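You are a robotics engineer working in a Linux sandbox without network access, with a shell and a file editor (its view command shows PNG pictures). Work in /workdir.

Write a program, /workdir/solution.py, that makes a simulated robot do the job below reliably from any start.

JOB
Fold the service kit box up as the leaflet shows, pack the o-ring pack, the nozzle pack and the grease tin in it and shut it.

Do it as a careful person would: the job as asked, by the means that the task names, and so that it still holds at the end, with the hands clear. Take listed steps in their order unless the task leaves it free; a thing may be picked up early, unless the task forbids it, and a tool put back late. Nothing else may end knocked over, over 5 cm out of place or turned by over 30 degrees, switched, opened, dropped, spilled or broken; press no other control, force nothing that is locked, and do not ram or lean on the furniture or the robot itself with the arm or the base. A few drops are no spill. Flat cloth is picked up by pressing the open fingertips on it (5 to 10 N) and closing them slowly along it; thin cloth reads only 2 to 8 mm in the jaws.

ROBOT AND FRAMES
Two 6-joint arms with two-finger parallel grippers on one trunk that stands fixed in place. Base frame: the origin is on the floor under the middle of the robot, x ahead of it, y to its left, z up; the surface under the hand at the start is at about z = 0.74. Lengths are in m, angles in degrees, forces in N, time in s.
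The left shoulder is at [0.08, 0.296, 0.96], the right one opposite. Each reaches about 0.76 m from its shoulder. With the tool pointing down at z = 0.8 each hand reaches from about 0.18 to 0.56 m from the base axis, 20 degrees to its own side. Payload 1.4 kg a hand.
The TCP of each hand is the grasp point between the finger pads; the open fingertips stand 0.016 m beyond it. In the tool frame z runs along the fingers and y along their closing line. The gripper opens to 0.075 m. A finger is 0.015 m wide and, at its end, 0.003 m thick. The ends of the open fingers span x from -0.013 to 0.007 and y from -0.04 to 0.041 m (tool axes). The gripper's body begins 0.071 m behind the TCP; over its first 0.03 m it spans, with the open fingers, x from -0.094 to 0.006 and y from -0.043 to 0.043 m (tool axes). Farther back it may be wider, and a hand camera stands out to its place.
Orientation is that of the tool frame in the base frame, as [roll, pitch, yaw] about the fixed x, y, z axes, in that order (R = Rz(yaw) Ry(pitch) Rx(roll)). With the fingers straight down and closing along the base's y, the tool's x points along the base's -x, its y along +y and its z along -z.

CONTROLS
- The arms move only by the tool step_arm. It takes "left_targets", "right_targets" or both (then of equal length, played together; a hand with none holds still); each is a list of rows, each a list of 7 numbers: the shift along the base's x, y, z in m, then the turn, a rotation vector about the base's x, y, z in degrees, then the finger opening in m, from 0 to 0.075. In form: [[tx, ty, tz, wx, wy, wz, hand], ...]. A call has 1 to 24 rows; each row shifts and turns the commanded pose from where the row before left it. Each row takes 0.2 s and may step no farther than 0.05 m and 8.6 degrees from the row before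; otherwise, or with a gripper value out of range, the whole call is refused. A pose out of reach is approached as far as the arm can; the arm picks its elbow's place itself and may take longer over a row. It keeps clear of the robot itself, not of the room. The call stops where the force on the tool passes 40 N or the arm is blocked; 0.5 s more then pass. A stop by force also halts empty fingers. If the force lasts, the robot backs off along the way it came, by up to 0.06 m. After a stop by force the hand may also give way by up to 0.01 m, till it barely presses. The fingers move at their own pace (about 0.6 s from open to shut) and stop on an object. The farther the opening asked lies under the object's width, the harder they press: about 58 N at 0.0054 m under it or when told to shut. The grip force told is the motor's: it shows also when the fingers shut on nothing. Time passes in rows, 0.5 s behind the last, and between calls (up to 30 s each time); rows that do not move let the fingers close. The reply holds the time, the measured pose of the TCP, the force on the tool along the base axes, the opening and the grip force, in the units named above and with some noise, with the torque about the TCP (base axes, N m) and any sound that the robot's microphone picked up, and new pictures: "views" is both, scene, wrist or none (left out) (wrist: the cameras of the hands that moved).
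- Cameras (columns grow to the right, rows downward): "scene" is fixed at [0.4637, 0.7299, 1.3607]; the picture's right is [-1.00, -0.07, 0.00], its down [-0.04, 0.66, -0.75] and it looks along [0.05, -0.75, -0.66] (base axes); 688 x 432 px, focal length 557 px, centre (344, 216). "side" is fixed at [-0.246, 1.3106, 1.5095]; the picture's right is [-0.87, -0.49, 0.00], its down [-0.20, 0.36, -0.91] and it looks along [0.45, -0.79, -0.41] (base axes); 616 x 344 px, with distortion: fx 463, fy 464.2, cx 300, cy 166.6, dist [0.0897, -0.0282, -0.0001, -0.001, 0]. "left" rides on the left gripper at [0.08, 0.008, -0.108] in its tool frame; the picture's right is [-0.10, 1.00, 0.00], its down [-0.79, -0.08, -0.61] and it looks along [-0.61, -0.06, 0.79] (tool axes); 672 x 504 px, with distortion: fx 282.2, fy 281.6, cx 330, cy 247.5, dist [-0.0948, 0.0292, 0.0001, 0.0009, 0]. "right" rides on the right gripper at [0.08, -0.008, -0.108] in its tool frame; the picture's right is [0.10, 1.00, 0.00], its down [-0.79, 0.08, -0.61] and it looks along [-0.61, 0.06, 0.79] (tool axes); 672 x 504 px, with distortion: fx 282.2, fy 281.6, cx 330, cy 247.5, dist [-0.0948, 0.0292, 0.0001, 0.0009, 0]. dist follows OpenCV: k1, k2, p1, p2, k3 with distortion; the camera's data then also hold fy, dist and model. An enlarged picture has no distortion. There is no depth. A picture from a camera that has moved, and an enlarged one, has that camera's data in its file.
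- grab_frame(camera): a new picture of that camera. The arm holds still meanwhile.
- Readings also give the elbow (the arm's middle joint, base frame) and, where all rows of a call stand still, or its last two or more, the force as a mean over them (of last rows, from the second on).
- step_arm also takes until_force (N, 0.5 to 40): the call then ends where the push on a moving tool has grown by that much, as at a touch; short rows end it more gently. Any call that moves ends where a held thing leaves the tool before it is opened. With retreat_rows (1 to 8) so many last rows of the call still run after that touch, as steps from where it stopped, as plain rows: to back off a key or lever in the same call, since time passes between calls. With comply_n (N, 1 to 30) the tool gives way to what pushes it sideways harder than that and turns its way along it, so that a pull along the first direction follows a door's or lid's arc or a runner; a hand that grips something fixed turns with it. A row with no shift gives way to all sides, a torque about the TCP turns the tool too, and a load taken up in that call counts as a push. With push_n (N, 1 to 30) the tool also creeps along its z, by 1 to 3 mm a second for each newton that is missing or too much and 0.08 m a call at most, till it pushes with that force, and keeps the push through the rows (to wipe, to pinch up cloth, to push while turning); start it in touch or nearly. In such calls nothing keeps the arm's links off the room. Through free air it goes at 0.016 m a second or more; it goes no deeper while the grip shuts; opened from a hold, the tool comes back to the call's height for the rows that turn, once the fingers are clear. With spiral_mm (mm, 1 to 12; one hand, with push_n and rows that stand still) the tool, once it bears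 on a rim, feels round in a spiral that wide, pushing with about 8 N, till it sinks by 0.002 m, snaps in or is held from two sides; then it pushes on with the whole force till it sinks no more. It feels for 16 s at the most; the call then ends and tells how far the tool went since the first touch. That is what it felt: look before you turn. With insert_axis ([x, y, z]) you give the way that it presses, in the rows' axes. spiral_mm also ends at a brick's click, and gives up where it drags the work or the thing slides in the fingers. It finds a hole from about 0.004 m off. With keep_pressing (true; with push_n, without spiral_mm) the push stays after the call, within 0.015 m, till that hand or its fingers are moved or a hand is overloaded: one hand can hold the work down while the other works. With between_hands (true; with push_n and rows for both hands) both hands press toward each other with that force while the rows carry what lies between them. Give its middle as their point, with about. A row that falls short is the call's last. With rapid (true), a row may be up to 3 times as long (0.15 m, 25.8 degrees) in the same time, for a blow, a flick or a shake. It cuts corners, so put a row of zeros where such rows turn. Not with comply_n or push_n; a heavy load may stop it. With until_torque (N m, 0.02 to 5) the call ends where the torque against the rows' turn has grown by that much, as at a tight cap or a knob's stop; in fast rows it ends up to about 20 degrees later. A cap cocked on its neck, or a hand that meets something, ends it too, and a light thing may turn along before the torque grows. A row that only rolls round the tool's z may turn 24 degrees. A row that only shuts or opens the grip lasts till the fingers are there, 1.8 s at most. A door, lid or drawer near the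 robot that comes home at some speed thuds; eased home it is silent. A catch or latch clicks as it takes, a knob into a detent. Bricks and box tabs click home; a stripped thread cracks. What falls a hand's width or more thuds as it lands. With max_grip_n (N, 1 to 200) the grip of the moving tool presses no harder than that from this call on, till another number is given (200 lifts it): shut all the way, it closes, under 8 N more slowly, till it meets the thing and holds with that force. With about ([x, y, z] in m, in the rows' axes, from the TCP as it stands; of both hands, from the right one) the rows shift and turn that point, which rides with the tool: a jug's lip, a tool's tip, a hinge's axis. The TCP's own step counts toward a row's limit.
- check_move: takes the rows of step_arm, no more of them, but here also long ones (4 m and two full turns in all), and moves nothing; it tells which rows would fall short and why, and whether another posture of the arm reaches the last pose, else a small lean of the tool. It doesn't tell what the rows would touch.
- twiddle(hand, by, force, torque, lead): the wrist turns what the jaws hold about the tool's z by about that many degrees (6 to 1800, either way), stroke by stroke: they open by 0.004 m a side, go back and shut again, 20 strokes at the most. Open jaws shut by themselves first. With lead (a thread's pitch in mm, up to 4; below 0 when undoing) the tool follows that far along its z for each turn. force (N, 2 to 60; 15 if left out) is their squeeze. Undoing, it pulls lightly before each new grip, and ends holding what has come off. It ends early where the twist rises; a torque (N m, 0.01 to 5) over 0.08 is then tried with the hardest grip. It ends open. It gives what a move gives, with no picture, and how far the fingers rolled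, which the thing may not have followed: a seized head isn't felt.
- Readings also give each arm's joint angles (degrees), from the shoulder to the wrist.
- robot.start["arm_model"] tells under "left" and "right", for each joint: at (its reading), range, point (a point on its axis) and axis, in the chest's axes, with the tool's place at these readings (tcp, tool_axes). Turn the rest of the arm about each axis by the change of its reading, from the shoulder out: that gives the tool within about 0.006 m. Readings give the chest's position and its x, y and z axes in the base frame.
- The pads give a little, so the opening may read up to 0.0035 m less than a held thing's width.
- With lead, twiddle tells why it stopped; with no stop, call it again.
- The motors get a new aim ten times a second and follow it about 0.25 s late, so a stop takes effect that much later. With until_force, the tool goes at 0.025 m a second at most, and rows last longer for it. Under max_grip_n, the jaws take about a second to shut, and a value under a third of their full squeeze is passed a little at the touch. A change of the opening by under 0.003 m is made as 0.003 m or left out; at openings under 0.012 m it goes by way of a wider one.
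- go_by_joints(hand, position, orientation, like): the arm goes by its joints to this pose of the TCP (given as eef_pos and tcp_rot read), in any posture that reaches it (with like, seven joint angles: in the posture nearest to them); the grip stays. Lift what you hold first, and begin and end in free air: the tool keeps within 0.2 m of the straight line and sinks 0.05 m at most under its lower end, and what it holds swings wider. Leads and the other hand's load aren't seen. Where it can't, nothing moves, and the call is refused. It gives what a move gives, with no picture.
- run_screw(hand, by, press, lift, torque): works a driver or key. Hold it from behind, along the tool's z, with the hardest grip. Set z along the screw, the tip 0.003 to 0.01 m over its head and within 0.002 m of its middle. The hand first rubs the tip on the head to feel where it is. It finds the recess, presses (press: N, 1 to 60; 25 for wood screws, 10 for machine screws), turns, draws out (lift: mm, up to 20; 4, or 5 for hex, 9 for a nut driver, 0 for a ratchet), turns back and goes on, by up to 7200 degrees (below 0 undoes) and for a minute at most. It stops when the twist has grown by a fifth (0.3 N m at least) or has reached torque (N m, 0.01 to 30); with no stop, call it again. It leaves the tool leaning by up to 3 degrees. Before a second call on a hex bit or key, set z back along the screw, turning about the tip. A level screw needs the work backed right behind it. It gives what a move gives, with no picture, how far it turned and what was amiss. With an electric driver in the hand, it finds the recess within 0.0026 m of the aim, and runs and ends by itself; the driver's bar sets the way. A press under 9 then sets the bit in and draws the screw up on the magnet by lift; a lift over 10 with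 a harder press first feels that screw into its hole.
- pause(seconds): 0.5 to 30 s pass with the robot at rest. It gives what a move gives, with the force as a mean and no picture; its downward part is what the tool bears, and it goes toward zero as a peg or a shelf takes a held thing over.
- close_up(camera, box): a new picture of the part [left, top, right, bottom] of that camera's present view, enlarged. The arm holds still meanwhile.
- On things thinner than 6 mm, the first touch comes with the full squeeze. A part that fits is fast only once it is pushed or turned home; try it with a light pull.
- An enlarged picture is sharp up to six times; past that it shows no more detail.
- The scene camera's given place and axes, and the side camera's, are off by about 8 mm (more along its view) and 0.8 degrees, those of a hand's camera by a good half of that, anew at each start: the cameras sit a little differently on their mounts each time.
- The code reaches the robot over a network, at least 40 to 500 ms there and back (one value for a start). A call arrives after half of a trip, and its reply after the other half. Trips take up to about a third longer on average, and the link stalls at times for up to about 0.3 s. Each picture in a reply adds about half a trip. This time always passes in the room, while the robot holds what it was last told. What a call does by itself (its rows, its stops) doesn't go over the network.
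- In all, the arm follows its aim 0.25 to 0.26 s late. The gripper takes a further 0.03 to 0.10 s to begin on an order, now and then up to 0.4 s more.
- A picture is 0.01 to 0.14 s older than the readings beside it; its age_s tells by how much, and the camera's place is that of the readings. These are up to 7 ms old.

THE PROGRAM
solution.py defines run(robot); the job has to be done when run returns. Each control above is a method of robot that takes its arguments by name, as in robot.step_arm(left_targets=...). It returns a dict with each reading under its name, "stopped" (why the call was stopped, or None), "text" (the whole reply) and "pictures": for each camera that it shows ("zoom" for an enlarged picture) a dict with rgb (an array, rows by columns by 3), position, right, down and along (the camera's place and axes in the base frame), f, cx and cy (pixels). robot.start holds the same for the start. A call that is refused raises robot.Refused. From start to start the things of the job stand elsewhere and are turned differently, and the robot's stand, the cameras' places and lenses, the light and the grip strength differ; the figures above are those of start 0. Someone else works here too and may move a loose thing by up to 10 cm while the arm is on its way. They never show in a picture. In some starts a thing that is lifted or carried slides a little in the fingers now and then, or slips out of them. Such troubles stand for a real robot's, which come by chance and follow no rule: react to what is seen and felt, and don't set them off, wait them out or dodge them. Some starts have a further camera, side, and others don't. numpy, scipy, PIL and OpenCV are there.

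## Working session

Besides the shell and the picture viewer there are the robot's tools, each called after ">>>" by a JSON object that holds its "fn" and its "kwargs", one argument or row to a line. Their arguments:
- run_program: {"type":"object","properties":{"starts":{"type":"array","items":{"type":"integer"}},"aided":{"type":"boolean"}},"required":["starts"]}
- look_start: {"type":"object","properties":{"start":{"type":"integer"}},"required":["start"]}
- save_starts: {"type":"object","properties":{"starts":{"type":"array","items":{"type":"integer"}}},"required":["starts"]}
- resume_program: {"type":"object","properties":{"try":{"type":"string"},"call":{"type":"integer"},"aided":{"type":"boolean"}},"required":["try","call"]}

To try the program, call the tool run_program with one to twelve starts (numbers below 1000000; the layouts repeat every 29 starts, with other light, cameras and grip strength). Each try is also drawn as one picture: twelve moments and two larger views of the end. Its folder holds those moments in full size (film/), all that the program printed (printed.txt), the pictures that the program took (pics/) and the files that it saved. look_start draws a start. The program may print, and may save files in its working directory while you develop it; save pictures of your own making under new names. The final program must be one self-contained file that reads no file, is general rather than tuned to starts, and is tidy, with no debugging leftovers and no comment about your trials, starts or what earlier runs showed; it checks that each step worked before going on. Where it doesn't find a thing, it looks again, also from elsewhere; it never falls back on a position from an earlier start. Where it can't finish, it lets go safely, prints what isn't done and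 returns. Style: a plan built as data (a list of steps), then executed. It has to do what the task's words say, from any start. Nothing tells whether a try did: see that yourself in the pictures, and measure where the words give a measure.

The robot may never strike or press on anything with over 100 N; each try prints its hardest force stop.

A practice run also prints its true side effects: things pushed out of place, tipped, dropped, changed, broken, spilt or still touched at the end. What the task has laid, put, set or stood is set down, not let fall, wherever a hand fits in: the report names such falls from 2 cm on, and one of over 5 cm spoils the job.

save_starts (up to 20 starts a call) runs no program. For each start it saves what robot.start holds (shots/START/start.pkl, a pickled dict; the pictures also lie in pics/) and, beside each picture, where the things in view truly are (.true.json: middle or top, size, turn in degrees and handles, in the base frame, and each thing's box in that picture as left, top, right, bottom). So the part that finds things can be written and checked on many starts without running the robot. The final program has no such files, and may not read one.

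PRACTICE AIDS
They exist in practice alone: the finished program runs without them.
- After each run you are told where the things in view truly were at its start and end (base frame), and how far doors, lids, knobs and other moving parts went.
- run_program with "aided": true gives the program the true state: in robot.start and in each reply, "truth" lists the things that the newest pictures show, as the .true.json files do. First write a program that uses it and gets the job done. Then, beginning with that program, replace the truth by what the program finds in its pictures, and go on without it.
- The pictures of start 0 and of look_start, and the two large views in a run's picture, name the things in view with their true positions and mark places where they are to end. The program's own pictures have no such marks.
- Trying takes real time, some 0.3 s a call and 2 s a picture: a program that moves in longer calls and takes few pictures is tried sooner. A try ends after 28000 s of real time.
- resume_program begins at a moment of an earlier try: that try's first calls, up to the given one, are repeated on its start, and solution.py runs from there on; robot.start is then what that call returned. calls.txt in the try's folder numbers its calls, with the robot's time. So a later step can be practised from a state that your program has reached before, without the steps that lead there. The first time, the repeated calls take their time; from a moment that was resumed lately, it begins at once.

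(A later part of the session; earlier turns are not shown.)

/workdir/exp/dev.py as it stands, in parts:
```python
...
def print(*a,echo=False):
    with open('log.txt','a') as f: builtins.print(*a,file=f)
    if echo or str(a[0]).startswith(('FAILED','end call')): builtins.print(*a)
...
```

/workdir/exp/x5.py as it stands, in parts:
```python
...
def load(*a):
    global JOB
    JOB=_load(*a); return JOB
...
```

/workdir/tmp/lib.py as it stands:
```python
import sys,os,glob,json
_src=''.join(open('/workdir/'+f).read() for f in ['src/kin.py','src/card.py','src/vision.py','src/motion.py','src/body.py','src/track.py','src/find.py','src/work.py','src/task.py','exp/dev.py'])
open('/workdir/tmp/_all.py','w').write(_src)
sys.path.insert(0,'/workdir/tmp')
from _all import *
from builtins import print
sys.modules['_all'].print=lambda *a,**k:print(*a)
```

```bash
cd /workdir; cat tmp/ex.sh tmp/lg.sh tmp/sl.sh; cat src/body.py; cat src/kin.py | sed -n 1,130p; ls runs/068_start10 | head -50
```

```text
#!/bin/bash
# unusual events of runs: ex.sh 068
for d in /workdir/runs/$1_start*; do echo "== ${d##*/}"; python3 - $d <<'PY'
import sys,re
step=None;n=0;out=[]
def flush():
    if out or n>1+need and not step.startswith('[2]'): print(' ',step[:34],f'x{n}',' | '.join(out)[:int(400)])
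need=0
for l in open(sys.argv[1]+'/log.txt'):
    if l.startswith('['):
        if step: flush()
        step=l.split(' call')[0];n=0;out=[];need=0
    elif l.startswith('  look'):
        n+=1
        if re.match(r'  look\d+x',l): out.append(l.split()[0]+' '+l.split()[3])
    elif l.startswith('  >'):
        need+=1
        if not l.startswith(('  > bring','  > make','  > clear')): out.append(l.strip()[:22])
    elif l.startswith('  call'):
        if 'click' in l and len(l)<50: continue
        out.append(re.sub(r"out of reach, approached as far as the arm can: row \d+|the commanded pose is now.*|\(1 is at the shoulder\)|['\[\]]|stopped in ",'',l.strip())[:105])
    elif l.startswith(('Trouble','FAILED')): out.append('T:'+l.strip().split(': ')[-1][:40])
flush()
PY
done
#!/bin/bash
# lg.sh run [from-step]
sed -n "/^\[${2:-0}\]/,\$p" /workdir/runs/$1/log.txt | grep -v "^cost" | sed 's/ cpu[0-9.]*//; s/trust/tr/; s/; the commanded pose is now the measured one//; s/ tilt0\b//g; s/ (the readings are from after the stop)//; s/   */ /g' | cut -c1-${3:-210}
#!/bin/bash
r=$(ls -d /workdir/runs/* | tail -1); r=${1:+/workdir/runs/$1}; [ -z "$r" ] && r=$(ls -d /workdir/runs/* | tail -1)
sed 's/[LR][FB]E=[0-9]* //g; s/[LR]S=[0-9]* //g; s/IW=[0-9]* //; s/WT=[0-9]* //; s/FW=[89][0-9] //; s/ !.*//; s/   */ /g' $r/log.txt | cut -c1-200


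# ---------------------------------------------------------------- the shape of the arms

def block(x, y, z):
    return np.array(np.meshgrid(x, y, z)).reshape(3, -1).T / 1000


def ball(centre, radius):
    d = np.array([v for v in block(*[(-1, 0, 1)] * 3) if v.any()])
    return centre + radius * d / np.linalg.norm(d, axis=1, keepdims=True)


FINGER_SECTIONS = [(16, -4.3, 2.2), (0, -15, 4.5), (-15, -29, 8), (-31, -48, 15), (-50, -80, 22)]


def hand_parts(opening):
    """Convex pieces of a hand in its tool frame, each as its corners."""
    parts = [block((-94, 7), (-50, 50), (-71, -101)), block((-75, -13), (-31, 31), (-101, -190)),
             block((-14, 90), (-16, 16), (-112, -128)), block((76, 108), (-24, 24), (-108, -138))]
    for s in (1, -1):
        y = s * opening * 500
        sections = [block((x, 7), (y, y + s * thick), z) for z, x, thick in FINGER_SECTIONS]
        parts += [np.vstack(pair) for pair in zip(sections, sections[1:])]
        parts.append(block((-94, 8), (y - s * 3, y + s * 23), (-50, -71)))
    return parts


def arm_parts(arm):
    """Convex pieces of a whole arm in the base frame."""
    _, P, A = arm.chain.frames(arm.q + arm.offsets)
    P = apply(arm.base, P)
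    motor = 1.5 * P[4] - .5 * P[5]
    links = [(P[1], .05, P[2], .055), (P[2], .055, P[3], .045), (P[3], .048, motor, .046), (P[4], .042, P[5], .036)]
    return [apply(arm.T, part) for part in hand_parts(arm.opening)] + [
        np.vstack([ball(a, r), ball(b, t)]) for a, r, b, t in links]


def silhouette(view, parts, margin):
    """Mask of the pixels that convex pieces cover."""
    mask = np.zeros(view.rgb.shape[:2], np.uint8)
    for part in parts:
        a, b = np.triu_indices(len(part), 1)
        if apply(inv(view.T), part)[:, 2].min() < .05:
            part = np.vstack([part[a] + t * (part[b] - part[a]) for t in np.linspace(0, 1, 9)])
        p = apply(inv(view.T), part)
        ahead = (p[:, 2] > .01) & (np.hypot(p[:, 0], p[:, 1]) < 2.5 * p[:, 2])
        if ahead.sum() > 2:
            cv2.fillConvexPoly(mask, cv2.convexHull(view.project(part[ahead]).round().astype(np.int32)), 1)
    return cv2.dilate(mask, np.ones((2 * margin + 1,) * 2, np.uint8))
import copy
import re
from collections import Counter, namedtuple
from contextlib import suppress
from functools import partial

import numpy as np
import cv2
from scipy.ndimage import map_coordinates
from scipy.optimize import least_squares
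from scipy.spatial.transform import Rotation

HANDS = ("left", "right")
SIGN = {"left": 1, "right": -1}
OTHER = {"left": "right", "right": "left"}


def rotvec(v):
    return cv2.Rodrigues(np.asarray(v, float))[0]


def logrot(R):
    return Rotation.from_matrix(R).as_rotvec()


def rx(deg):
    return rotvec([np.radians(deg), 0, 0])


def ry(deg):
    return rotvec([0, np.radians(deg), 0])


def rz(deg):
    return rotvec([0, 0, np.radians(deg)])


def cosd(deg):
    return np.cos(np.radians(deg))


def sind(deg):
    return np.sin(np.radians(deg))


def pose(R=None, p=(0, 0, 0)):
    T = np.eye(4)
    if R is not None:
        T[:3, :3] = R
    T[:3, 3] = p
    return T


def yaw_of(T):
    return np.degrees(np.arctan2(T[1, 0], T[0, 0]))


def inv(T):
    return pose(T[:3, :3].T, -T[:3, :3].T @ T[:3, 3])


def apply(T, p):
    return np.asarray(p, float) @ T[:3, :3].T + T[:3, 3]


def turn_about(point, axis, rad):
    R = rotvec(np.asarray(axis, float) * rad)
    return pose(R, point - R @ point)


def unit(v):
    v = np.asarray(v, float)
    return v / np.linalg.norm(v)


def difference(A, B):
    """Shift and rotation vector that lead from pose A to pose B."""
    return np.r_[B[:3, 3] - A[:3, 3], logrot(B[:3, :3] @ A[:3, :3].T)]


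def shifted(T, d):
    return pose(rotvec(d[3:]) @ T[:3, :3], T[:3, 3] + d[:3])


class Chain:
    """Kinematics of one arm, from the model that the robot reports."""

    REAL = [0, 1, 3, 4, 5, 6]

    def __init__(self, start, hand):
        m = start["arm_model"][hand]
        chest = pose(np.array(start["chest axes"]).T, start["chest position"])
        self.q0 = np.radians(np.array(m["at"])[self.REAL])
        self.limits = np.radians(np.array(m["range"])[self.REAL])
        self.points = apply(chest, np.array(m["point"])[self.REAL])
        self.axes = np.array([unit(chest[:3, :3] @ m["axis"][i]) for i in self.REAL])
        tool = Rotation.from_matrix(np.array(m["tool_axes"]).T).as_matrix()
        self.tool = chest @ pose(tool, m["tcp"])

    def frames(self, q):
        T, points, axes = np.eye(4), [], []
        for point, axis, dq in zip(self.points, self.axes, q - self.q0):
            points.append(apply(T, point))
            axes.append(T[:3, :3] @ axis)
            T = T @ turn_about(point, axis, dq)
        return T @ self.tool, np.array(points), np.array(axes)

    def fk(self, q):
        return self.frames(q)[0]

    def jacobian(self, q):
        T, points, axes = self.frames(q)
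        return T, np.vstack([np.cross(axes, T[:3, 3] - points).T, axes.T])

    def ik(self, goal, q, limits=None):
        """Joint angles for a pose. At a joint's limit the tool leans rather than miss its place."""
        low, high = (self.limits if limits is None else limits).T
        weight = np.array([1, 1, 1, .03, .03, .03])
        q = np.clip(q, low, high)
        for _ in range(60):
            T, J = self.jacobian(q)
            e = difference(T, goal) * weight
            J = J * weight[:, None]
            for _ in range(2):
                dq = np.linalg.solve(J.T @ J + 1e-6 * np.eye(6), J.T @ e)
                J = J * ~((q <= low) & (dq < 0) | (q >= high) & (dq > 0))
            if np.abs(dq).max() < 2e-5:
                break
            q = np.clip(q + dq * min(1, .3 / np.abs(dq).max()), low, high)
        return q
calls.txt
ck_0.pkl
ck_1.pkl
ck_10.pkl
ck_11.pkl
ck_12.pkl
ck_13.pkl
ck_14.pkl
ck_15.pkl
ck_16.pkl
ck_17.pkl
ck_2.pkl
ck_3.pkl
ck_4.pkl
ck_5.pkl
ck_6.pkl
ck_7.pkl
ck_8.pkl
ck_9.pkl
film
film.png
log.txt
look_0047.jpg
look_0047.pkl
look_0072.jpg
look_0072.pkl
look_0088.jpg
look_0088.pkl
look_0104.jpg
look_0104.pkl
look_0128.jpg
look_0128.pkl
look_0154.jpg
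look_0154.pkl
look_0196.jpg
look_0196.pkl
look_0217.jpg
look_0217.pkl
look_0254.jpg
look_0254.pkl
look_0277.jpg
look_0277.pkl
look_0298.jpg
look_0298.pkl
look_0320.jpg
look_0320.pkl
look_0346.jpg
look_0346.pkl
look_0372.jpg
look_0372.pkl
```

```bash
cd /workdir; tmp/ex.sh 068 | cut -c1-260 | head -150
```

```text
== 068_start1
  [17] fold the right wing x3 
  [20] pack the nozzle pack x2 
  [22] shut the box x6 look810x2 trust0.76 | call 821 row 4 (right hand): the force on the tool passed its limit at 40 N (the readings are from after  | T:the force on the tool passed its limit a | call 828 the right forearm leant on something, up to 5 N | cal
== 068_start10
  [17] fold the right wing x7 look688x2 trust0.89 | T:FAILED fold the right wing cannot fold t
== 068_start11
  [15] lock the front wall x1 call 451 row 2 (left hand): the held thing left the tool; 
  [22] shut the box x1 look765x3 trust0.76
== 068_start12
  [11] fold the right back ear in x1 call 306 "right hand  (row 1: the arm cant take that pose from this posture; short by 0.0 m and 3.0 degre
  [15] lock the front wall x1 call 422 row 1 (left hand): the held thing left the tool;  | call 425 row 2 (left hand): the held thing left the tool; 
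  [21] pack the grease tin x2 T:the right hand does not reach [ 0.6 -0.4
  [22] shut the box x1 look729x3 trust0.71
== 068_start13
  [15] lock the front wall x0 call 481 "left hand  (row 1: the arm cant take that pose from this posture; short by 0.0 m and 3.0 degree | T:the pictures do not show the box clearly | T:the pictures do not show the box clearly | T:FAILED lock the front wall can
== 068_start14
  [5] lift the left side x3 call 168 row 5 (right hand): the held thing left the tool;  | T:the held thing left the tool; the comman | call 193 row 10 (right hand): the held thing left the tool;  | T:the held thing left the tool; the comman
  [20] pack the nozzle pack x1 T:the right hand does not reach [ 0.6 -0.3 | call 648 right hand  (row 2: joint 4 at its end ; short by 0.012 m and 0.0 degrees) | T:the right hand does not reach [ 0.6 -0.3 | call 667 right hand  (row 4: joint 4 at its end ; sho
== 068_start17
  [3] calibrate close to the blank x3 call 131 "left hand  (row 1: the arm cant take that pose from this posture; short by 0.0 m and 3.0 degree | call 133 left hand  (row 3: joint 4 at its end ; short by 0.012 m and 1.0 degrees) | T:a hand fell short of its wa
  [13] lift the front wall x3 T:FAILED lift the front wall cannot lift t
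== 068_start19
  [13] lift the front wall x2 
  [14] bend the front wall's top x1 call 424 the left forearm leant on something, up to 7 N | call 425 the left forearm leant on something, up to 5 N
  [15] lock the front wall x1 call 476 row 3 (left hand): the held thing left the tool;  | call 483 "left hand  (row 1: the arm cant take that pose from this posture; short by 0.0 m and 3.0 degree | look521x2 trust0.85
  [20] pack the nozzle pack x1 call 687 "right hand  (row 1: the arm cant take that pose from this posture; short by 0.0 m and 4.0 degre | call 691 right hand  (row 2: joint 4 at its end ; short by 0.03 m and 0.0 degrees) | T:a hand fell short of its way | cal
  [22] shut the box x1 look787x3 trust0.78
== 068_start2
  [15] lock the front wall x1 look409x2 trust0.84
  [22] shut the box x3 look659x3 trust0.73
== 068_start5
  [22] shut the box x3 look727x3 trust0.70
== 068_start7
  [15] lock the front wall x1 call 432 row 2 (left hand): the held thing left the tool; 
  [17] fold the right wing x3 
  [22] shut the box x1 look760x3 trust0.73
== 068_start8
  [15] lock the front wall x1 call 404 row 2 (left hand): the held thing left the tool; 
  [22] shut the box x1 look706x2 trust0.76
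```

```bash
cd /workdir; grep -h -A3 "cant take\|can't take" runs/068_start{12,13,17,19}/log.txt | cut -c1-420; echo; sed -n 125,140p runs/068_start17/calls.txt | cut -c1-400
```

```text
  call 306 ["right hand out of reach, approached as far as the arm can: row 1 (row 1: the arm can't take that pose from this posture; short by 0.0 m and 3.0 degrees)"]
  look324 cpu1.8 t717 trust0.95 box[378.2  -3.2] -0.4 LS=84 LFE=89 LBE=89 RS=84 RFE=95 RBE=91 || off[-3.2  1.2] 0.4 true: 
[12] turn the front to the left call 324 real790
  look339 cpu0.7 t746 trust0.94 box[379.2  45.9] -90.0 LS=84 LFE=89 LBE=89 RS=83 RFE=95 RBE=89 || off[-4.2  1.1] 0.5 true: 
--
  call 481 ["left hand out of reach, approached as far as the arm can: row 1 (row 1: the arm can't take that pose from this posture; short by 0.0 m and 3.0 degrees)"]
Trouble while trying to look: the pictures do not show the box clearly
Trouble while trying to look: the pictures do not show the box clearly
FAILED lock the front wall cannot see the box
--
  call 131 ["left hand out of reach, approached as far as the arm can: row 1 (row 1: the arm can't take that pose from this posture; short by 0.0 m and 3.0 degrees)"]
  call 133 ['left hand out of reach, approached as far as the arm can: row 3 (row 3: joint 4 at its end (1 is at the shoulder); short by 0.012 m and 1.0 degrees)']
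Trouble while trying to look: a hand fell short of its way
  call 134 ['left hand out of reach, approached as far as the arm can: row 4 (row 4: joint 4 at its end (1 is at the shoulder); short by 0.004 m and 1.0 degrees)']
--
  call 483 ["left hand out of reach, approached as far as the arm can: row 1 (row 1: the arm can't take that pose from this posture; short by 0.0 m and 3.0 degrees)"]
  call 501 ['heard: click, click']
  look521x2 cpu6.6 t1024 trust0.85 box[382.8  48. ] -89.9 FW=90 WT=86 IW=93 LS=89 LFE=87 LBE=85 RS=89 RFE=94 RBE=87 || off[  0.2 -11. ] -1.3 true: RFE=90 WT=82 IW=97 RBE=91 !o-r[ 3.8 -2. ] -1 m0.79 tilt0 !noz[-8.2 -0. ] 0 m0.58 tilt0 !gre[-10.2   1. ] 0 m0.75 tilt0
[16] raise the back wall and fold the left wing call 521 real1166
--
  call 687 ["right hand out of reach, approached as far as the arm can: row 1 (row 1: the arm can't take that pose from this posture; short by 0.0 m and 4.0 degrees)"]
    nozzle pack m0.92 [390.8   7.4 742. ] 6
  call 691 ['right hand out of reach, approached as far as the arm can: row 2 (row 2: joint 4 at its end (1 is at the shoulder); short by 0.03 m and 0.0 degrees)']
Trouble while trying to look: a hand fell short of its way

125 171.4 s step_arm
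126 172.9 s step_arm
127 173.9 s step_arm
128 174.9 s step_arm
129 175.9 s step_arm
130 176.9 s step_arm
131 178.4 s step_arm
132 179.2 s step_arm
133 180.6 s step_arm
134 182.1 s step_arm
135 183.1 s step_arm
136 184.3 s step_arm
137 185.1 s step_arm
138 188.5 s step_arm
139 189.4 s go_by_joints
140 190.4 s step_arm
```

```bash
cd /workdir; sed -n '/^\[3\]/,/^\[5\]/p' runs/068_start17/log.txt | cut -c1-300; echo; sed -n '/^\[20\]/,/^\[21\]/p' runs/068_start19/log.txt | cut -c1-300; sed -n 680,700p runs/068_start19/calls.txt; head -5 runs/068_start19/calls.txt
```

```text
[3] calibrate close to the blank call 105 real167
  > make room for folding
    o-ring pack m0.94 [436. 293. 740.] 168
    held o-r o43.5 at [-5.7 -2.3  1. ] yaw1 tilt0
    held o-r o43.5 at [-5.  -0.1  0.1] yaw1 tilt1
  call 131 ["left hand out of reach, approached as far as the arm can: row 1 (row 1: the arm can't take that pose from this posture; short by 0.0 m and 3.0 degrees)"]
  call 133 ['left hand out of reach, approached as far as the arm can: row 3 (row 3: joint 4 at its end (1 is at the shoulder); short by 0.012 m and 1.0 degrees)']
Trouble while trying to look: a hand fell short of its way
  call 134 ['left hand out of reach, approached as far as the arm can: row 4 (row 4: joint 4 at its end (1 is at the shoulder); short by 0.004 m and 1.0 degrees)']
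  call 137 ['left hand out of reach, approached as far as the arm can: row 1 (row 1: joint 4 at its end (1 is at the shoulder); short by 0.012 m and 0.0 degrees)']
  look143 cpu0.6 t190 trust1.00 box[371.2   0.4] 1.8  || off[-3.2  7.6] 1.1 true:  !o-r[-3.8  2.4] 1 m0.82 tilt0 !gre[ 4.2 -0.6] 0 m0.85 tilt0
  > make room for folding
    grease tin m0.92 [ 331. -248.  740.] 0
    held gre o45.4 at [5.1 1.5 3.6] yaw26 tilt0
    held gre o45.4 at [6.3 2.2 1.8] yaw26 tilt0
  look161 cpu0.7 t213 trust1.00 box[371.1   0.5] 1.8  || off[-3.1  7.5] 1.1 true:  !o-r[-3.9  2.5] 1 m0.83 tilt0 !gre[6.1 1.5] 0 m0.81 tilt0
  survey [12, 12] [1, 1] [0.4 0.2 0.4 0.3 0.4 0.8 0.4 0.7 1.1 0.3 0.8 0.3 0.8 0.4 0.5 0.5 0.7 0.6 0.3 0.3 0.6 0.5 0.5 0.6]
  surveyed t266 trust1.00 box[370.2   0.4] 1.8  || off[-2.2  7.6] 1.1 true:  !o-r[-4.8  2.4] 1 m0.83 tilt0 !gre[5.2 1.4] 0 m0.81 tilt0
  look203 cpu0.7 t266 trust1.00 box[370.2   0.4] 1.8  || off[-2.2  7.6] 1.1 true:  !o-r[-5.8  2.4] 1 m0.83 tilt0
[4] lift the right side call 203 real311
  look223 cpu1.1 t317 trust1.00 box[369.   -3.5] 1.5 RS=8 || off[-2.   8.5] 0.8 true:  !o-r[-4.   1.5] 1 m0.82 tilt0 !gre[4.  2.5] 0 m0.78 tilt0
[5] lift the left side call 223 real362

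[20] pack the nozzle pack call 668 real1517
    nozzle pack m0.84 [ 522. -272.  740.] 0
    held noz o35.5 at [-7.6 -1.   5.3] yaw-1 tilt0
    held noz o35.5 at [-0.7 -0.6  6.6] yaw-2 tilt1
  call 687 ["right hand out of reach, approached as far as the arm can: row 1 (row 1: the arm can't take that pose from this posture; short by 0.0 m and 4.0 degrees)"]
    nozzle pack m0.92 [390.8   7.4 742. ] 6
  call 691 ['right hand out of reach, approached as far as the arm can: row 2 (row 2: joint 4 at its end (1 is at the shoulder); short by 0.03 m and 0.0 degrees)']
Trouble while trying to look: a hand fell short of its way
  call 692 ['right hand out of reach, approached as far as the arm can: row 5 (row 5: joint 4 at its end (1 is at the shoulder); short by 0.004 m and 1.0 degrees)']
  call 695 ['right hand out of reach, approached as far as the arm can: row 1 (row 1: joint 4 at its end (1 is at the shoulder); short by 0.011 m and 0.0 degrees)']
  look701 cpu0.6 t1346 trust0.84 box[359.7  28.8] -89.8 FW=90 WT=78 IW=91 BW=31 T=59 LS=88 LFE=87 LBE=87 LW=87 RS=89 RFE=94 RBE=90 RW=87 || off[-0.7 -9.8] -1.4 true: WT=81 RFE=90 IW=98 LFE=90 !o-r[7.1 4.9] 2 m0.85 tilt0 !noz[2.9 6.9] 4 m0.92 tilt0 !gre[-8.3  0.8] 0 m0.00 tilt0
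[21] pack the grease tin call 701 real1561
680 1323.1 s step_arm
681 1325.1 s step_arm
682 1326.2 s step_arm
683 1326.3 s grab_frame
684 1328.3 s step_arm
685 1329.6 s step_arm
686 1330.6 s step_arm
687 1332.0 s step_arm
688 1332.8 s step_arm
689 1334.8 s step_arm
690 1334.9 s grab_frame
691 1336.2 s step_arm
692 1337.8 s step_arm
693 1338.7 s step_arm
694 1339.8 s step_arm
695 1340.8 s step_arm
696 1344.3 s step_arm
697 1345.2 s go_by_joints
698 1346.4 s step_arm
699 1346.5 s close_up
700 1346.7 s close_up
1 2.9 s step_arm
2 3.8 s go_by_joints
3 4.8 s step_arm
4 5.7 s go_by_joints
5 6.8 s step_arm
```

```bash
cd /workdir; for s in 10 7 1 2; do echo == $s; sed -n '/^\[16\]/,/^\[18\]/p' runs/068_start$s/log.txt | sed 's/[LR][FB]E=[0-9]* //g; s/[LR]S=[0-9]* //g; s/IW=[0-9]* //; s/WT=[0-9]* //; s/FW=[89][0-9] //; s/ !.*//; s/   */ /g' | cut -c1-200; done; ls runs/068_start10/film
```

```text
== 10
[16] raise the back wall and fold the left wing call 508 real1173
 > bring the left wing within reach
 look524 cpu0.5 t1037 trust0.89 box[365.7 123.8] -89.3 || off[ -3.7 -10.8] -1.8 true: WT=82 IW=97
 look552 cpu2.0 t1102 trust0.87 box[369. 128.4] -88.9 BW=30 LW=88 || off[ -4. -10.4] -1.7 true: IW=96
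[17] fold the right wing call 552 real1293
 > bring the right wing within reach
 look568 cpu0.7 t1127 trust0.90 box[399.6 142.6] -89.2 BW=29 LW=88 || off[ -3.6 -11.6] -2.0 true:
 look596 cpu2.7 t1192 trust0.89 box[410.9 152.1] -86.6 BW=31 LW=88 || off[ -2.9 -11.1] -1.7 true:
 > bring the right wing within reach
 look613 cpu0.7 t1219 trust0.89 box[400.6 145.5] -89.4 BW=30 LW=88 || off[ -3.6 -11.5] -1.7 true:
 look641 cpu2.9 t1283 trust0.91 box[409.2 153.9] -86.6 BW=30 LW=87 || off[ -2.2 -11.9] -1.6 true:
 > bring the right wing within reach
 look658 cpu0.7 t1310 trust0.89 box[403.5 142.8] -89.4 BW=30 LW=88 || off[ -3.5 -11.8] -1.8 true: WT=88
 look688x2 cpu10.9 t1378 trust0.89 box[412.8 153.9] -86.1 BW=31 LW=87 || off[ -1.8 -11.9] -1.6 true: WT=88 IW=91
 > bring the right wing within reach
 look705 cpu0.7 t1409 trust0.92 box[402.2 144.4] -89.3 BW=30 LW=87 || off[ -3.2 -11.4] -1.8 true: WT=89 IW=90
FAILED fold the right wing cannot fold the right wing
cost {'step_arm': (563, 1258), 'go_by_joints': (2, 1), 'grab_frame': (42, 46), 'close_up': (88, 80), 'pause': (14, 265)}
== 7
[16] raise the back wall and fold the left wing call 465 real1091
 > bring the left wing within reach
 look479 cpu0.5 t992 trust0.87 box[366.9 119.8] -90.0 || off[-1.9 -1.8] -0.6 true:
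 look499 cpu2.6 t1048 trust0.86 box[370.9 120.3] -89.7 BW=31 LW=87 || off[-2.9 -2.3] -0.3 true:
[17] fold the right wing call 499 real1192
 > bring the right wing within reach
 look514 cpu0.6 t1072 trust0.87 box[397.6 140.5] -90.0 BW=31 LW=87 || off[-2.6 -2.5] -0.5 true:
 look541 cpu2.5 t1138 trust0.88 box[397.3 148.5] -90.3 BW=33 LW=87 || off[-2.3 -2.5] -0.3 true:
 look566 cpu2.3 t1203 trust0.88 box[398.7 150.8] -90.4 BW=32 LW=88 RW=87 || off[-2.7 -1.8] -0.7 true:
[18] fold the tuck call 566 real1398
== 1
[16] raise the back wall and fold the left wing call 421 real1071
 > bring the left wing within reach
 look433 cpu0.5 t949 trust0.91 box[367.1 120.5] -90.1 || off[ -1.1 -13.5] -1.6 true: WT=82 IW=96
 look457 cpu1.8 t1012 trust0.90 box[369.6 121.6] -89.9 BW=31 LW=87 || off[ -1.6 -13.6] -1.8 true: WT=83 IW=96
[17] fold the right wing call 457 real1177
 > bring the right wing within reach
 look471 cpu0.5 t1034 trust0.92 box[399.9 141.9] -90.0 BW=31 LW=87 || off[ -0.9 -14.9] -1.7 true:
 look494 cpu1.9 t1097 trust0.91 box[401.3 150.1] -89.3 BW=33 LW=87 || off[ -0.3 -14.1] -1.8 true:
 look515 cpu2.4 t1157 trust0.87 box[401.2 151.1] -89.9 BW=32 LW=87 RW=88 || off[ -0.2 -14.1] -1.9 true:
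[18] fold the tuck call 515 real1373
== 2
[16] raise the back wall and fold the left wing call 409 real968
 > bring the left wing within reach
 look421 cpu0.7 t868 trust0.90 box[363.4 121. ] -89.9 || off[ 5.6 -1. ] -0.1 true: WT=84
 look446 cpu1.8 t929 trust0.87 box[366. 123.1] -89.5 BW=33 LW=87 || off[ 6. -1.1] 0.0 true: 
[17] fold the right wing call 446 real1084
 > bring the right wing within reach
 look461 cpu0.5 t950 trust0.91 box[399.2 141.6] -90.3 BW=33 LW=87 || off[ 5.8 -0.6] -0.3 true: 
 look480 cpu1.7 t1004 trust0.90 box[399.2 141.2] -90.2 BW=34 LW=87 RW=89 || off[ 5.8 -0.2] -0.4 true: 
[18] fold the tuck call 480 real1174
00_0s.png
01_44s.png
02_84s.png
03_136s.png
04_217s.png
05_304s.png
06_494s.png
07_649s.png
08_811s.png
09_1007s.png
10_1178s.png
11_1417s.png
```

```bash
cd /workdir; sed -n 569,597p runs/068_start10/calls.txt | tr '\n' ';'; echo;  sed -n 462,481p runs/068_start2/calls.txt | tr '\n' ';'; cat tmp/fm.py; ls runs/068_start10/pics | tail -5
```

```text
569 1130.6 s step_arm;570 1132.4 s step_arm;571 1133.8 s step_arm;572 1134.9 s step_arm;573 1136.0 s step_arm;574 1137.1 s step_arm;575 1138.3 s step_arm;576 1144.3 s step_arm;577 1145.6 s step_arm;578 1146.9 s step_arm;579 1148.0 s step_arm;580 1149.4 s step_arm;581 1150.5 s step_arm;582 1151.5 s step_arm;583 1152.6 s step_arm;584 1153.7 s step_arm;585 1155.1 s step_arm;586 1160.8 s step_arm;587 1162.6 s step_arm;588 1178.3 s pause;589 1182.0 s step_arm;590 1183.2 s step_arm;591 1185.3 s step_arm;592 1186.6 s step_arm;593 1191.7 s step_arm;594 1191.9 s close_up;595 1192.2 s close_up;596 1192.4 s close_up;597 1197.7 s step_arm;
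462 953.9 s step_arm;463 955.7 s step_arm;464 956.9 s step_arm;465 962.3 s step_arm;466 964.0 s step_arm;467 965.1 s step_arm;468 966.5 s step_arm;469 967.7 s step_arm;470 973.1 s step_arm;471 975.0 s step_arm;472 990.6 s pause;473 994.3 s step_arm;474 995.5 s step_arm;475 997.5 s step_arm;476 999.1 s step_arm;477 1004.2 s step_arm;478 1004.3 s close_up;479 1004.5 s close_up;480 1004.7 s close_up;481 1009.0 s step_arm;import cv2,numpy as np,sys,glob
# fm.py cols width files...
c,w=int(sys.argv[1]),int(sys.argv[2]); ims=[cv2.imread(g) for f in sys.argv[3:] for g in sorted(glob.glob('/workdir/runs/'+f))]
h=int(w*ims[0].shape[0]/ims[0].shape[1]); ims=[cv2.resize(i,(w,h),interpolation=cv2.INTER_AREA) for i in ims]; ims+=[ims[0]*0]*(-len(ims)%c)
cv2.imwrite('/workdir/tmp/a.png',np.vstack([np.hstack(ims[i:i+c]) for i in range(0,len(ims),c)]))
764_zoom.png
765_zoom.json
765_zoom.png
766_zoom.json
766_zoom.png
```

View /workdir/runs/068_start10/film/10_1178s.png

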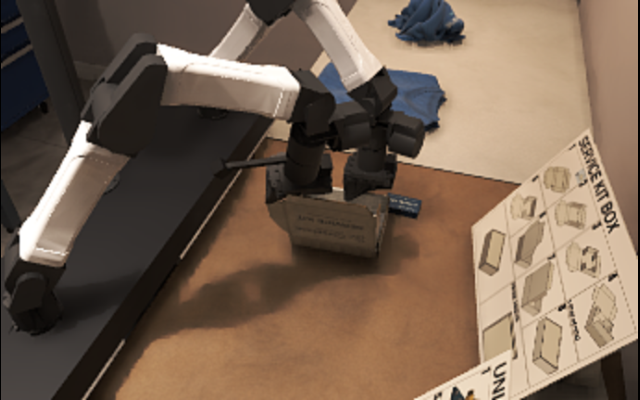

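```bash
cd /workdir; cat tmp/d4.py; sed -n 1,60p tmp/dry2.py; sed -n '/^\[20\]/,$p' runs/068_start14/log.txt | cut -c1-260;  sed -n '/^\[21\]/,/^\[22\]/p' runs/068_start12/log.txt | cut -c1-260
```

```text
import dry
from dry import *
n,job=U(open('/workdir/runs/061_start12/ck_2.pkl','rb')).load(); job.rig.robot=Robot()
print(np.degrees(job.arms['left'].chain.limits).T, np.degrees(job.arms['left'].offsets))
_m=A.Rig.move
def mv(self,paths,speed=.1,**o):
    for h,w in paths.items():
        a=self.arms[h]; st=a.steps_along(w,speed); aims,_=a.aims_along(st); q=a.q; Q=[]
        for T in aims: q=a.chain.ik(T,q); Q.append(np.degrees(q))
        Q=np.array(Q); print(h,len(Q),apply(w[-1].T,TIP)*1000,Q[-1],'min',Q.min(0),'max',Q.max(0))
    _m(self,paths,speed,**o)
A.Rig.move=mv; dry.check=lambda r:None; dry.SKIP=True
A.Job.check_hold=lambda s,h:None
A.Thing.find=lambda *a:True; job.eyes.take=lambda *a:None
job.set_aside(job.sweep()); job.park('left')
"""Dry run of the folding steps: python dry2.py homex [dx dy dyaw]"""
import dry
from dry import *
SWEEP=[]; STAND=[]
_check=dry.check
def check2(rig):
    _check(rig)
    for a in rig.arms.values():
        parts=arm_parts(a)
        for p in parts[:14]:
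            s=hull(p)[1]; SWEEP.append(s[s[:,2]<TABLE+.024])
        s=np.vstack([hull(p)[1] for p in parts]); s=s[(s[:,2]<.875)&(s[:,0]>.33)]
        if len(s): note('stand',s[:,1].min()+.415,a.hand)
        s=np.vstack([hull(p)[1] for p in parts]); s=s[(s[:,2]<.772)]
        if len(s): note('shirt',.32-s[:,1].max(),a.hand)
        s=np.vstack([hull(p)[1] for p in parts]); note('leaf',(.643+(s[:,2]-.74)*.3-s[:,0]).min(),a.hand)
dry.check=check2
def main(hx,dx=0,dy=0,dyaw=0,quiet=False):
    n,job=U(open('/workdir/runs/054_start12/ck_5.pkl','rb')).load(); job.rig.robot=Robot()
    job.seen=dict.fromkeys(HINGES,0.); job.latched=(); [setattr(t,"packed",False) for t in job.things]; job.home=pose(None,(0,0,TABLE)); job.box=Box(pose(rz(dyaw),(hx+dx,dy,TABLE)))
    for a in job.arms.values(): a.aim_known=True
    def carry(self,hand,target,lift=.006):
        b0=self.box.T; _carry(self,hand,pose(target[:3,:3]@rz(dyaw),target[:3,3]+[dx,dy,0]),lift); m=pose(None,(.058,0,0)); d=difference(b0@m,self.box.T@m)
        for t in np.linspace(0,1,12): SWEEP.append(outline_points(Box(shifted(b0@m,d*t)@inv(m),self.box.angles)))
    A.Folder.carry=carry
    for k,step in enumerate(plan(job)):
        if k<4 or step.done(): continue
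        for need in step.needs:
            if need.name.startswith('bring') and not job.lies_at(need.act.args[0],.001) and not job.box.angles['lid']>50: need.act(); job.park(*HANDS)
        if step.name.startswith('pack'): continue
        t=getattr(A,'CLOCK',0); A.STEP=k
        if os.environ.get('ONLY') and str(k) not in os.environ['ONLY'].split(','): dry.check=lambda r:None; dry.SKIP=True
        else: dry.check=check2; dry.SKIP=False
        try: step.act(); job.park(*HANDS)
        except Trouble as e: print('TROUBLE',step.name,e,traceback.format_exc().split('\n')[3:7:2]); job.park(*HANDS)
        SWEEP.append(outline_points(job.box))
        if quiet:
            for key in [key for key,(v,w) in LOG.items() if v>(.004 if key[0]=='j' else .004) or key=='table']: del LOG[key]
        if LOG or not quiet: dry.rep(None,None,f'{k} {step.name} {A.CLOCK-t:.0f}s')
    return job
_carry=A.Folder.carry
if __name__=='__main__':
    job=main(*map(float,sys.argv[1:])); print('time',A.CLOCK); pickle.dump(dry.PAIRS,open('/workdir/tmp/pairs.pkl','wb'))
    P=np.vstack(SWEEP); P=P[P[:,2]<TABLE+.024]; h=cv2.convexHull(np.float32(P[:,:2]-job.home[:2,3])*1000)
    print(cv2.approxPolyDP(h,4,True)[:,0].round().tolist())
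[20] pack the nozzle pack call 638 real1451
    nozzle pack m0.84 [ 574. -311.  740.] 63
Trouble while trying to pack the nozzle pack: the right hand does not reach [ 0.6 -0.3  0.8]
  call 648 ['right hand out of reach, approached as far as the arm can: row 2 (row 2: joint 4 at its end (1 is at the shoulder); short by 0.012 m and 0.0 degrees)']
  look654 cpu0.7 t1248 trust0.82 box[362.   33.6] -89.8 FW=90 WT=84 IW=93 BW=30 T=59 LS=88 LFE=90 LBE=87 LW=88 RS=89 RFE=86 RBE=88 RW=88 || off[-1.   5.4] 0.9 true: WT=81 RFE=90 IW=98 !o-r[-7.9 -0.1] 1 m0.90 tilt0 !noz[-13.   -1.4] -40 m0.48 tilt0 !gre[3.  6.6
    nozzle pack m0.85 [ 565. -314.  740.] 63
    nozzle pack m0.81 [ 570. -313.  740.] 63
Trouble while trying to pack the nozzle pack: the right hand does not reach [ 0.6 -0.3  0.8]
  call 667 ['right hand out of reach, approached as far as the arm can: row 4 (row 4: joint 4 at its end (1 is at the shoulder); short by 0.012 m and 0.0 degrees)']
Trouble while trying to look: the right hand does not reach [ 0.5 -0.2  0.7]
Trouble while trying to look: the right hand does not reach [ 0.5 -0.2  0.7]
FAILED pack the nozzle pack cannot see the box
cost {'step_arm': (527, 1103), 'go_by_joints': (7, 4), 'grab_frame': (45, 53), 'close_up': (85, 70), 'pause': (13, 219)}
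[21] pack the grease tin call 632 real1476
    grease tin m0.93 [ 545. -362.  740.] 0
Trouble while trying to pack the grease tin: the right hand does not reach [ 0.6 -0.4  0.8]
  look645 cpu0.6 t1314 trust0.83 box[361.5  29.6] -89.1 FW=89 WT=89 IW=92 BW=31 T=59 LS=89 LFE=89 LBE=87 LW=88 RS=89 RFE=95 RBE=89 RW=87 || off[-3.5  0.4] 0.3 true: RFE=90 !o-r[-10.6   0.5] -1 m0.92 tilt0
    grease tin m0.93 [ 545. -362.  740.] 0
    held gre o44.9 at [-3.8  6.6 -2.9] yaw31 tilt0
    held gre o44.9 at [-6.8  0.7 -1.3] yaw31 tilt1
    grease tin m0.88 [308.5  23.9 742. ] 0
  look671 cpu0.6 t1353 trust0.84 box[361.6  29.7] -89.1 FW=89 WT=90 IW=92 BW=31 T=59 LS=89 LFE=89 LBE=87 LW=88 RS=89 RFE=95 RBE=89 RW=88 || off[-3.6  0.3] 0.2 true: RFE=90 !o-r[-10.6   0.5] -1 m0.92 tilt0 !gre[-9.  -2.3] 0 m0.88 tilt0
[22] shut the box call 671 real1536
```

```bash
cd /workdir/tmp; cat dry.py | head -70; python3 - <<'E'
import json,glob,numpy as np
for s in range(20):
    T={}
    for f in glob.glob(f'/workdir/shots/{s}/pics/*.true.json'):
        d=json.load(open(f)); d=d if isinstance(d,list) else d.get('things',d)
        for t in d: T[t['name']]=t
    print(s,' '.join(f"{k[:3]}({T[k]['centre'][0]*1000:.0f},{T[k]['centre'][1]*1000:.0f})" for k in ('o-ring pack','nozzle pack','grease tin') if k in T))
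E
```

```text
"""Offline dry run: python dry.py exp/eNN.py  (kinematics and clearances only)"""
import sys
from lib import *
import _all as A
from scipy.spatial import ConvexHull
def hull(part):
    h=ConvexHull(part); e={tuple(sorted((a,b))) for s in h.simplices for a,b in ((s[0],s[1]),(s[1],s[2]),(s[0],s[2]))}
    pts=np.vstack([np.linspace(part[a],part[b],int(np.linalg.norm(part[a]-part[b])/.012)+2) for a,b in e])
    return h.equations,pts,part.mean(0),np.linalg.norm(part-part.mean(0),axis=1).max()
def gap(a,b):
    if np.linalg.norm(a[2]-b[2])>a[3]+b[3]+.08: return .08
    return min((b[1]@a[0][:,:3].T+a[0][:,3]).max(1).min(),(a[1]@b[0][:,:3].T+b[0][:,3]).max(1).min())
NAMES=['rail','body','stalk','cam']+['f+']*4+['b+']+['f-']*4+['b-']+['upper','fore','wrist','w2']
LOG={}; PAIRS=[]; SKIP=False
def note(k,v,what):
    if k not in LOG or v<LOG[k][0]: LOG[k]=(v,what)
def check(rig):
    P={h:arm_parts(a) for h,a in rig.arms.items()}; H={h:[hull(p) for p in P[h]] for h in P}
    for i,a in enumerate(H['left']):
        for j,b in enumerate(H['right']): note('arms',gap(a,b),NAMES[i]+'/'+NAMES[j])
    for h in P:
        for n,p in zip(NAMES,P[h]):
            if n[0]!='f' or n=='fore': note('table',p[:,2].min()-TABLE,h+n)
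            if n not in('upper','fore'):
                s=hull(p)[1]; d=np.hypot(np.maximum(s[:,0]-.145,0),np.maximum(s[:,2]-.83,0))
                note('board',d.min()-(.022 if n not in('cam','stalk') else .005),h+n)
        a=rig.arms[h]; room=np.degrees(np.minimum(a.q-a.chain.limits[:,0],a.chain.limits[:,1]-a.q)); note('joint '+h,room.min()/1000,room.argmin()+1)
class Robot:
    Refused=Exception
    def __init__(s,start=None): s.start=start
    def pause(s,**k): return dict(text='',stopped=None)
    def grab_frame(s,**k): return dict(text='',stopped=None,truth=[])
def move(self,paths,speed=.1,**o):
    dense={h:self.arms[h].steps_along(w,speed) for h,w in paths.items()}
    plans={h:self.arms[h].rows_along(w) for h,w in dense.items()}
    n=max(map(len,dense.values()))
    for k in range(n):
        for h,d in dense.items():
            a=self.arms[h]; w=d[min(k,len(d)-1)]; a.side=np.zeros(6); a.q=a.joints_for(w.T,a.q); a.opening=a.grip=w.opening; a.push=w.push; note('lean '+h,.025-np.linalg.norm(difference(a.T,w.T)[3:])*.0573,'')
        if k%3==0 or k==n-1:
            check(self)
            if not SKIP:
                q={h:a.q for h,a in self.arms.items()}
                for a in self.arms.values():
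                    e=a.chain.jacobian(a.q)[1][:3].T@a.push/a.STIFFNESS; a.q=a.q+e/max(np.abs(e).max()/a.MOST_LEAD,1)
                H={h:[hull(p) for p in arm_parts(a)] for h,a in self.arms.items()}
                g,w=min((gap(a,b),NAMES[i]+'/'+NAMES[j]) for i,a in enumerate(H['left']) for j,b in enumerate(H['right'])); note('aims',g,w)
                PAIRS.append((getattr(A,'STEP',0),g,w,{h:(a.chain.fk(a.q),a.opening) for h,a in self.arms.items()}))
                for h in q: self.arms[h].q=q[h]
    for h in paths: self.arms[h].aim=self.arms[h].chain.fk(self.arms[h].q)
    A.CLOCK=getattr(A,'CLOCK',0)+n*.2+1.2
    return True
def grip(self,h,o,**k): self.arms[h].opening=self.arms[h].grip=o
def rep(rig,box,tag,*a,**k):
    print(tag,' '.join(f'{k}={25-v*1000 if k[:4]=="lean" else v*1000:.0f}({w})' for k,(v,w) in LOG.items() if v<(.012 if k[0]=="j" else .05 if k in("arms","aims") else .0245))); LOG.clear()
A.Rig.reset=lambda s,h,T:None; A.Rig.take=lambda s,r:r; A.Rig.move=move; A.Rig.grip=grip; A.rep=rep; A.save=lambda *a:None; A.zoom=lambda *a:None; A.handzoom=A.zoom; A.tbox=lambda rig,box,*a,**k:box; A.DRY=True
if hasattr(A,'Folder'): A.Folder.look=lambda self,*a,**k:None
if __name__=='__main__':
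    exec(open('/workdir/'+sys.argv[1]).read(),A.__dict__); A.run(Robot()); rep(None,None,'end'); print('time',A.CLOCK)
0 o-r(536,325) noz(589,-139) gre(381,-104)
1 o-r(479,162) noz(646,-277) gre(345,-276)
2 o-r(488,232) noz(469,-180) gre(334,-260)
3 o-r(439,233) noz(336,-227) gre(620,-260)
4 o-r(301,166) noz(486,-181) gre(370,-257)
5 o-r(291,257) noz(448,-231) gre(350,-176)
6 o-r(579,168) noz(683,-324) gre(598,-257)
7 o-r(287,270) noz(427,-148) gre(398,-226)
8 o-r(358,140) noz(446,-308) gre(324,-269)
9 o-r(390,275) noz(442,-241) gre(608,-87)
10 o-r(320,302) noz(584,-92) gre(448,-156)
11 o-r(487,205) noz(460,-183) gre(614,-177)
12 o-r(258,51) noz(326,-313) gre(540,-359)
13 o-r(300,73) noz(654,-296) gre(498,-255)
14 o-r(455,178) noz(570,-302) gre(326,-244)
15 o-r(484,179) noz(546,-371) gre(373,-279)
16 o-r(359,193) noz(393,-253) gre(518,-240)
17 o-r(425,300) noz(481,-155) gre(331,-240)
18 o-r(482,291) noz(555,-155) gre(392,-169)
19 o-r(270,281) noz(214,-137) gre(437,-190)
```

```bash
cd /workdir/tmp; sed -n 639,677p ../runs/068_start14/calls.txt | awk '{printf "%s %s %s; ",$1,$2,substr($4,1,4)}'; ls ../runs/068_start14/film; python3 fm.py 2 640 '068_start14/film/1[01]_*'
```

```text
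639 1230.4 step; 640 1232.6 step; 641 1233.6 step; 642 1234.6 step; 643 1235.6 step; 644 1236.5 step; 645 1236.6 grab; 646 1238.6 step; 647 1240.7 step; 648 1241.7 step; 649 1246.3 step; 650 1247.1 go_b; 651 1248.1 step; 652 1248.2 clos; 653 1248.3 clos; 654 1248.5 clos; 655 1254.1 step; 656 1256.3 step; 657 1257.5 step; 658 1257.6 grab; 659 1261.1 step; 660 1263.3 step; 661 1264.3 step; 662 1264.3 grab; 663 1269.9 step; 664 1271.9 step; 665 1273.7 step; 666 1275.6 step; 667 1277.0 step; 668 1282.2 step; 669 1283.3 step; 670 1284.7 step; 671 1285.7 step; 672 1287.1 step; 673 1288.2 step; 674 1289.6 step; 675 1291.6 step; 676 1292.4 go_b; 677 1293.3 step; 00_0s.png
01_41s.png
02_78s.png
03_126s.png
04_201s.png
05_283s.png
06_435s.png
07_581s.png
08_719s.png
09_896s.png
10_1051s.png
11_1293s.png
```

View /workdir/tmp/a.png

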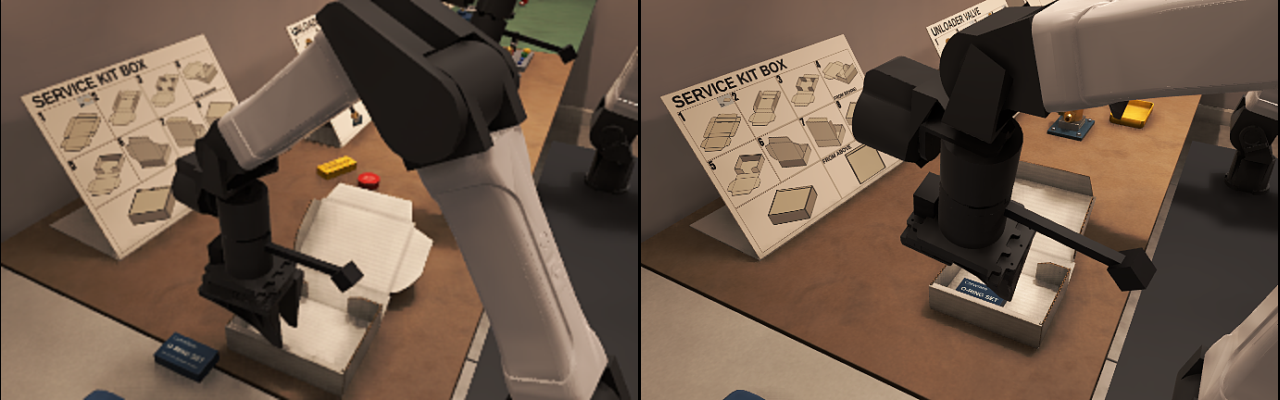

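```bash
cd /workdir/tmp; cat lib.py; cat ed.py; python3 - <<'E'
import pickle
s=pickle.load(open('/workdir/shots/14/start.pkl','rb'))
print([k for k in s]); print(s['arm_model']['right']['range'])
E
```

```text
import sys,os,glob,json
_src=''.join(open('/workdir/'+f).read() for f in ['src/kin.py','src/card.py','src/vision.py','src/motion.py','src/body.py','src/track.py','src/find.py','src/work.py','src/task.py','exp/dev.py'])
open('/workdir/tmp/_all.py','w').write(_src)
sys.path.insert(0,'/workdir/tmp')
from _all import *
from builtins import print
sys.modules['_all'].print=lambda *a,**k:print(*a)
def edit(p,*pairs):
    p='/workdir/'+p; s=open(p).read()
    for a,b in pairs:
        assert s.count(a)==1,(a,s.count(a)); s=s.replace(a,b)
    open(p,'w').write(s)
['stopped', 'text', 'time_s', 'left_eef_pos', 'left_tcp_rot', 'left_contact_force', 'left_ft_torque', 'left_opening', 'left_grip_force', 'left_joint angles', 'left_elbow', 'right_eef_pos', 'right_tcp_rot', 'right_contact_force', 'right_ft_torque', 'right_opening', 'right_grip_force', 'right_joint angles', 'right_elbow', 'chest position', 'chest axes', 'pictures', 'arm_model']
[[-148.0, 173.0], [-88.0, 118.0], [0.0, 0.0], [2.0, 175.0], [-88.0, 88.0], [2.0, 178.0], [-118.0, 118.0]]
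```

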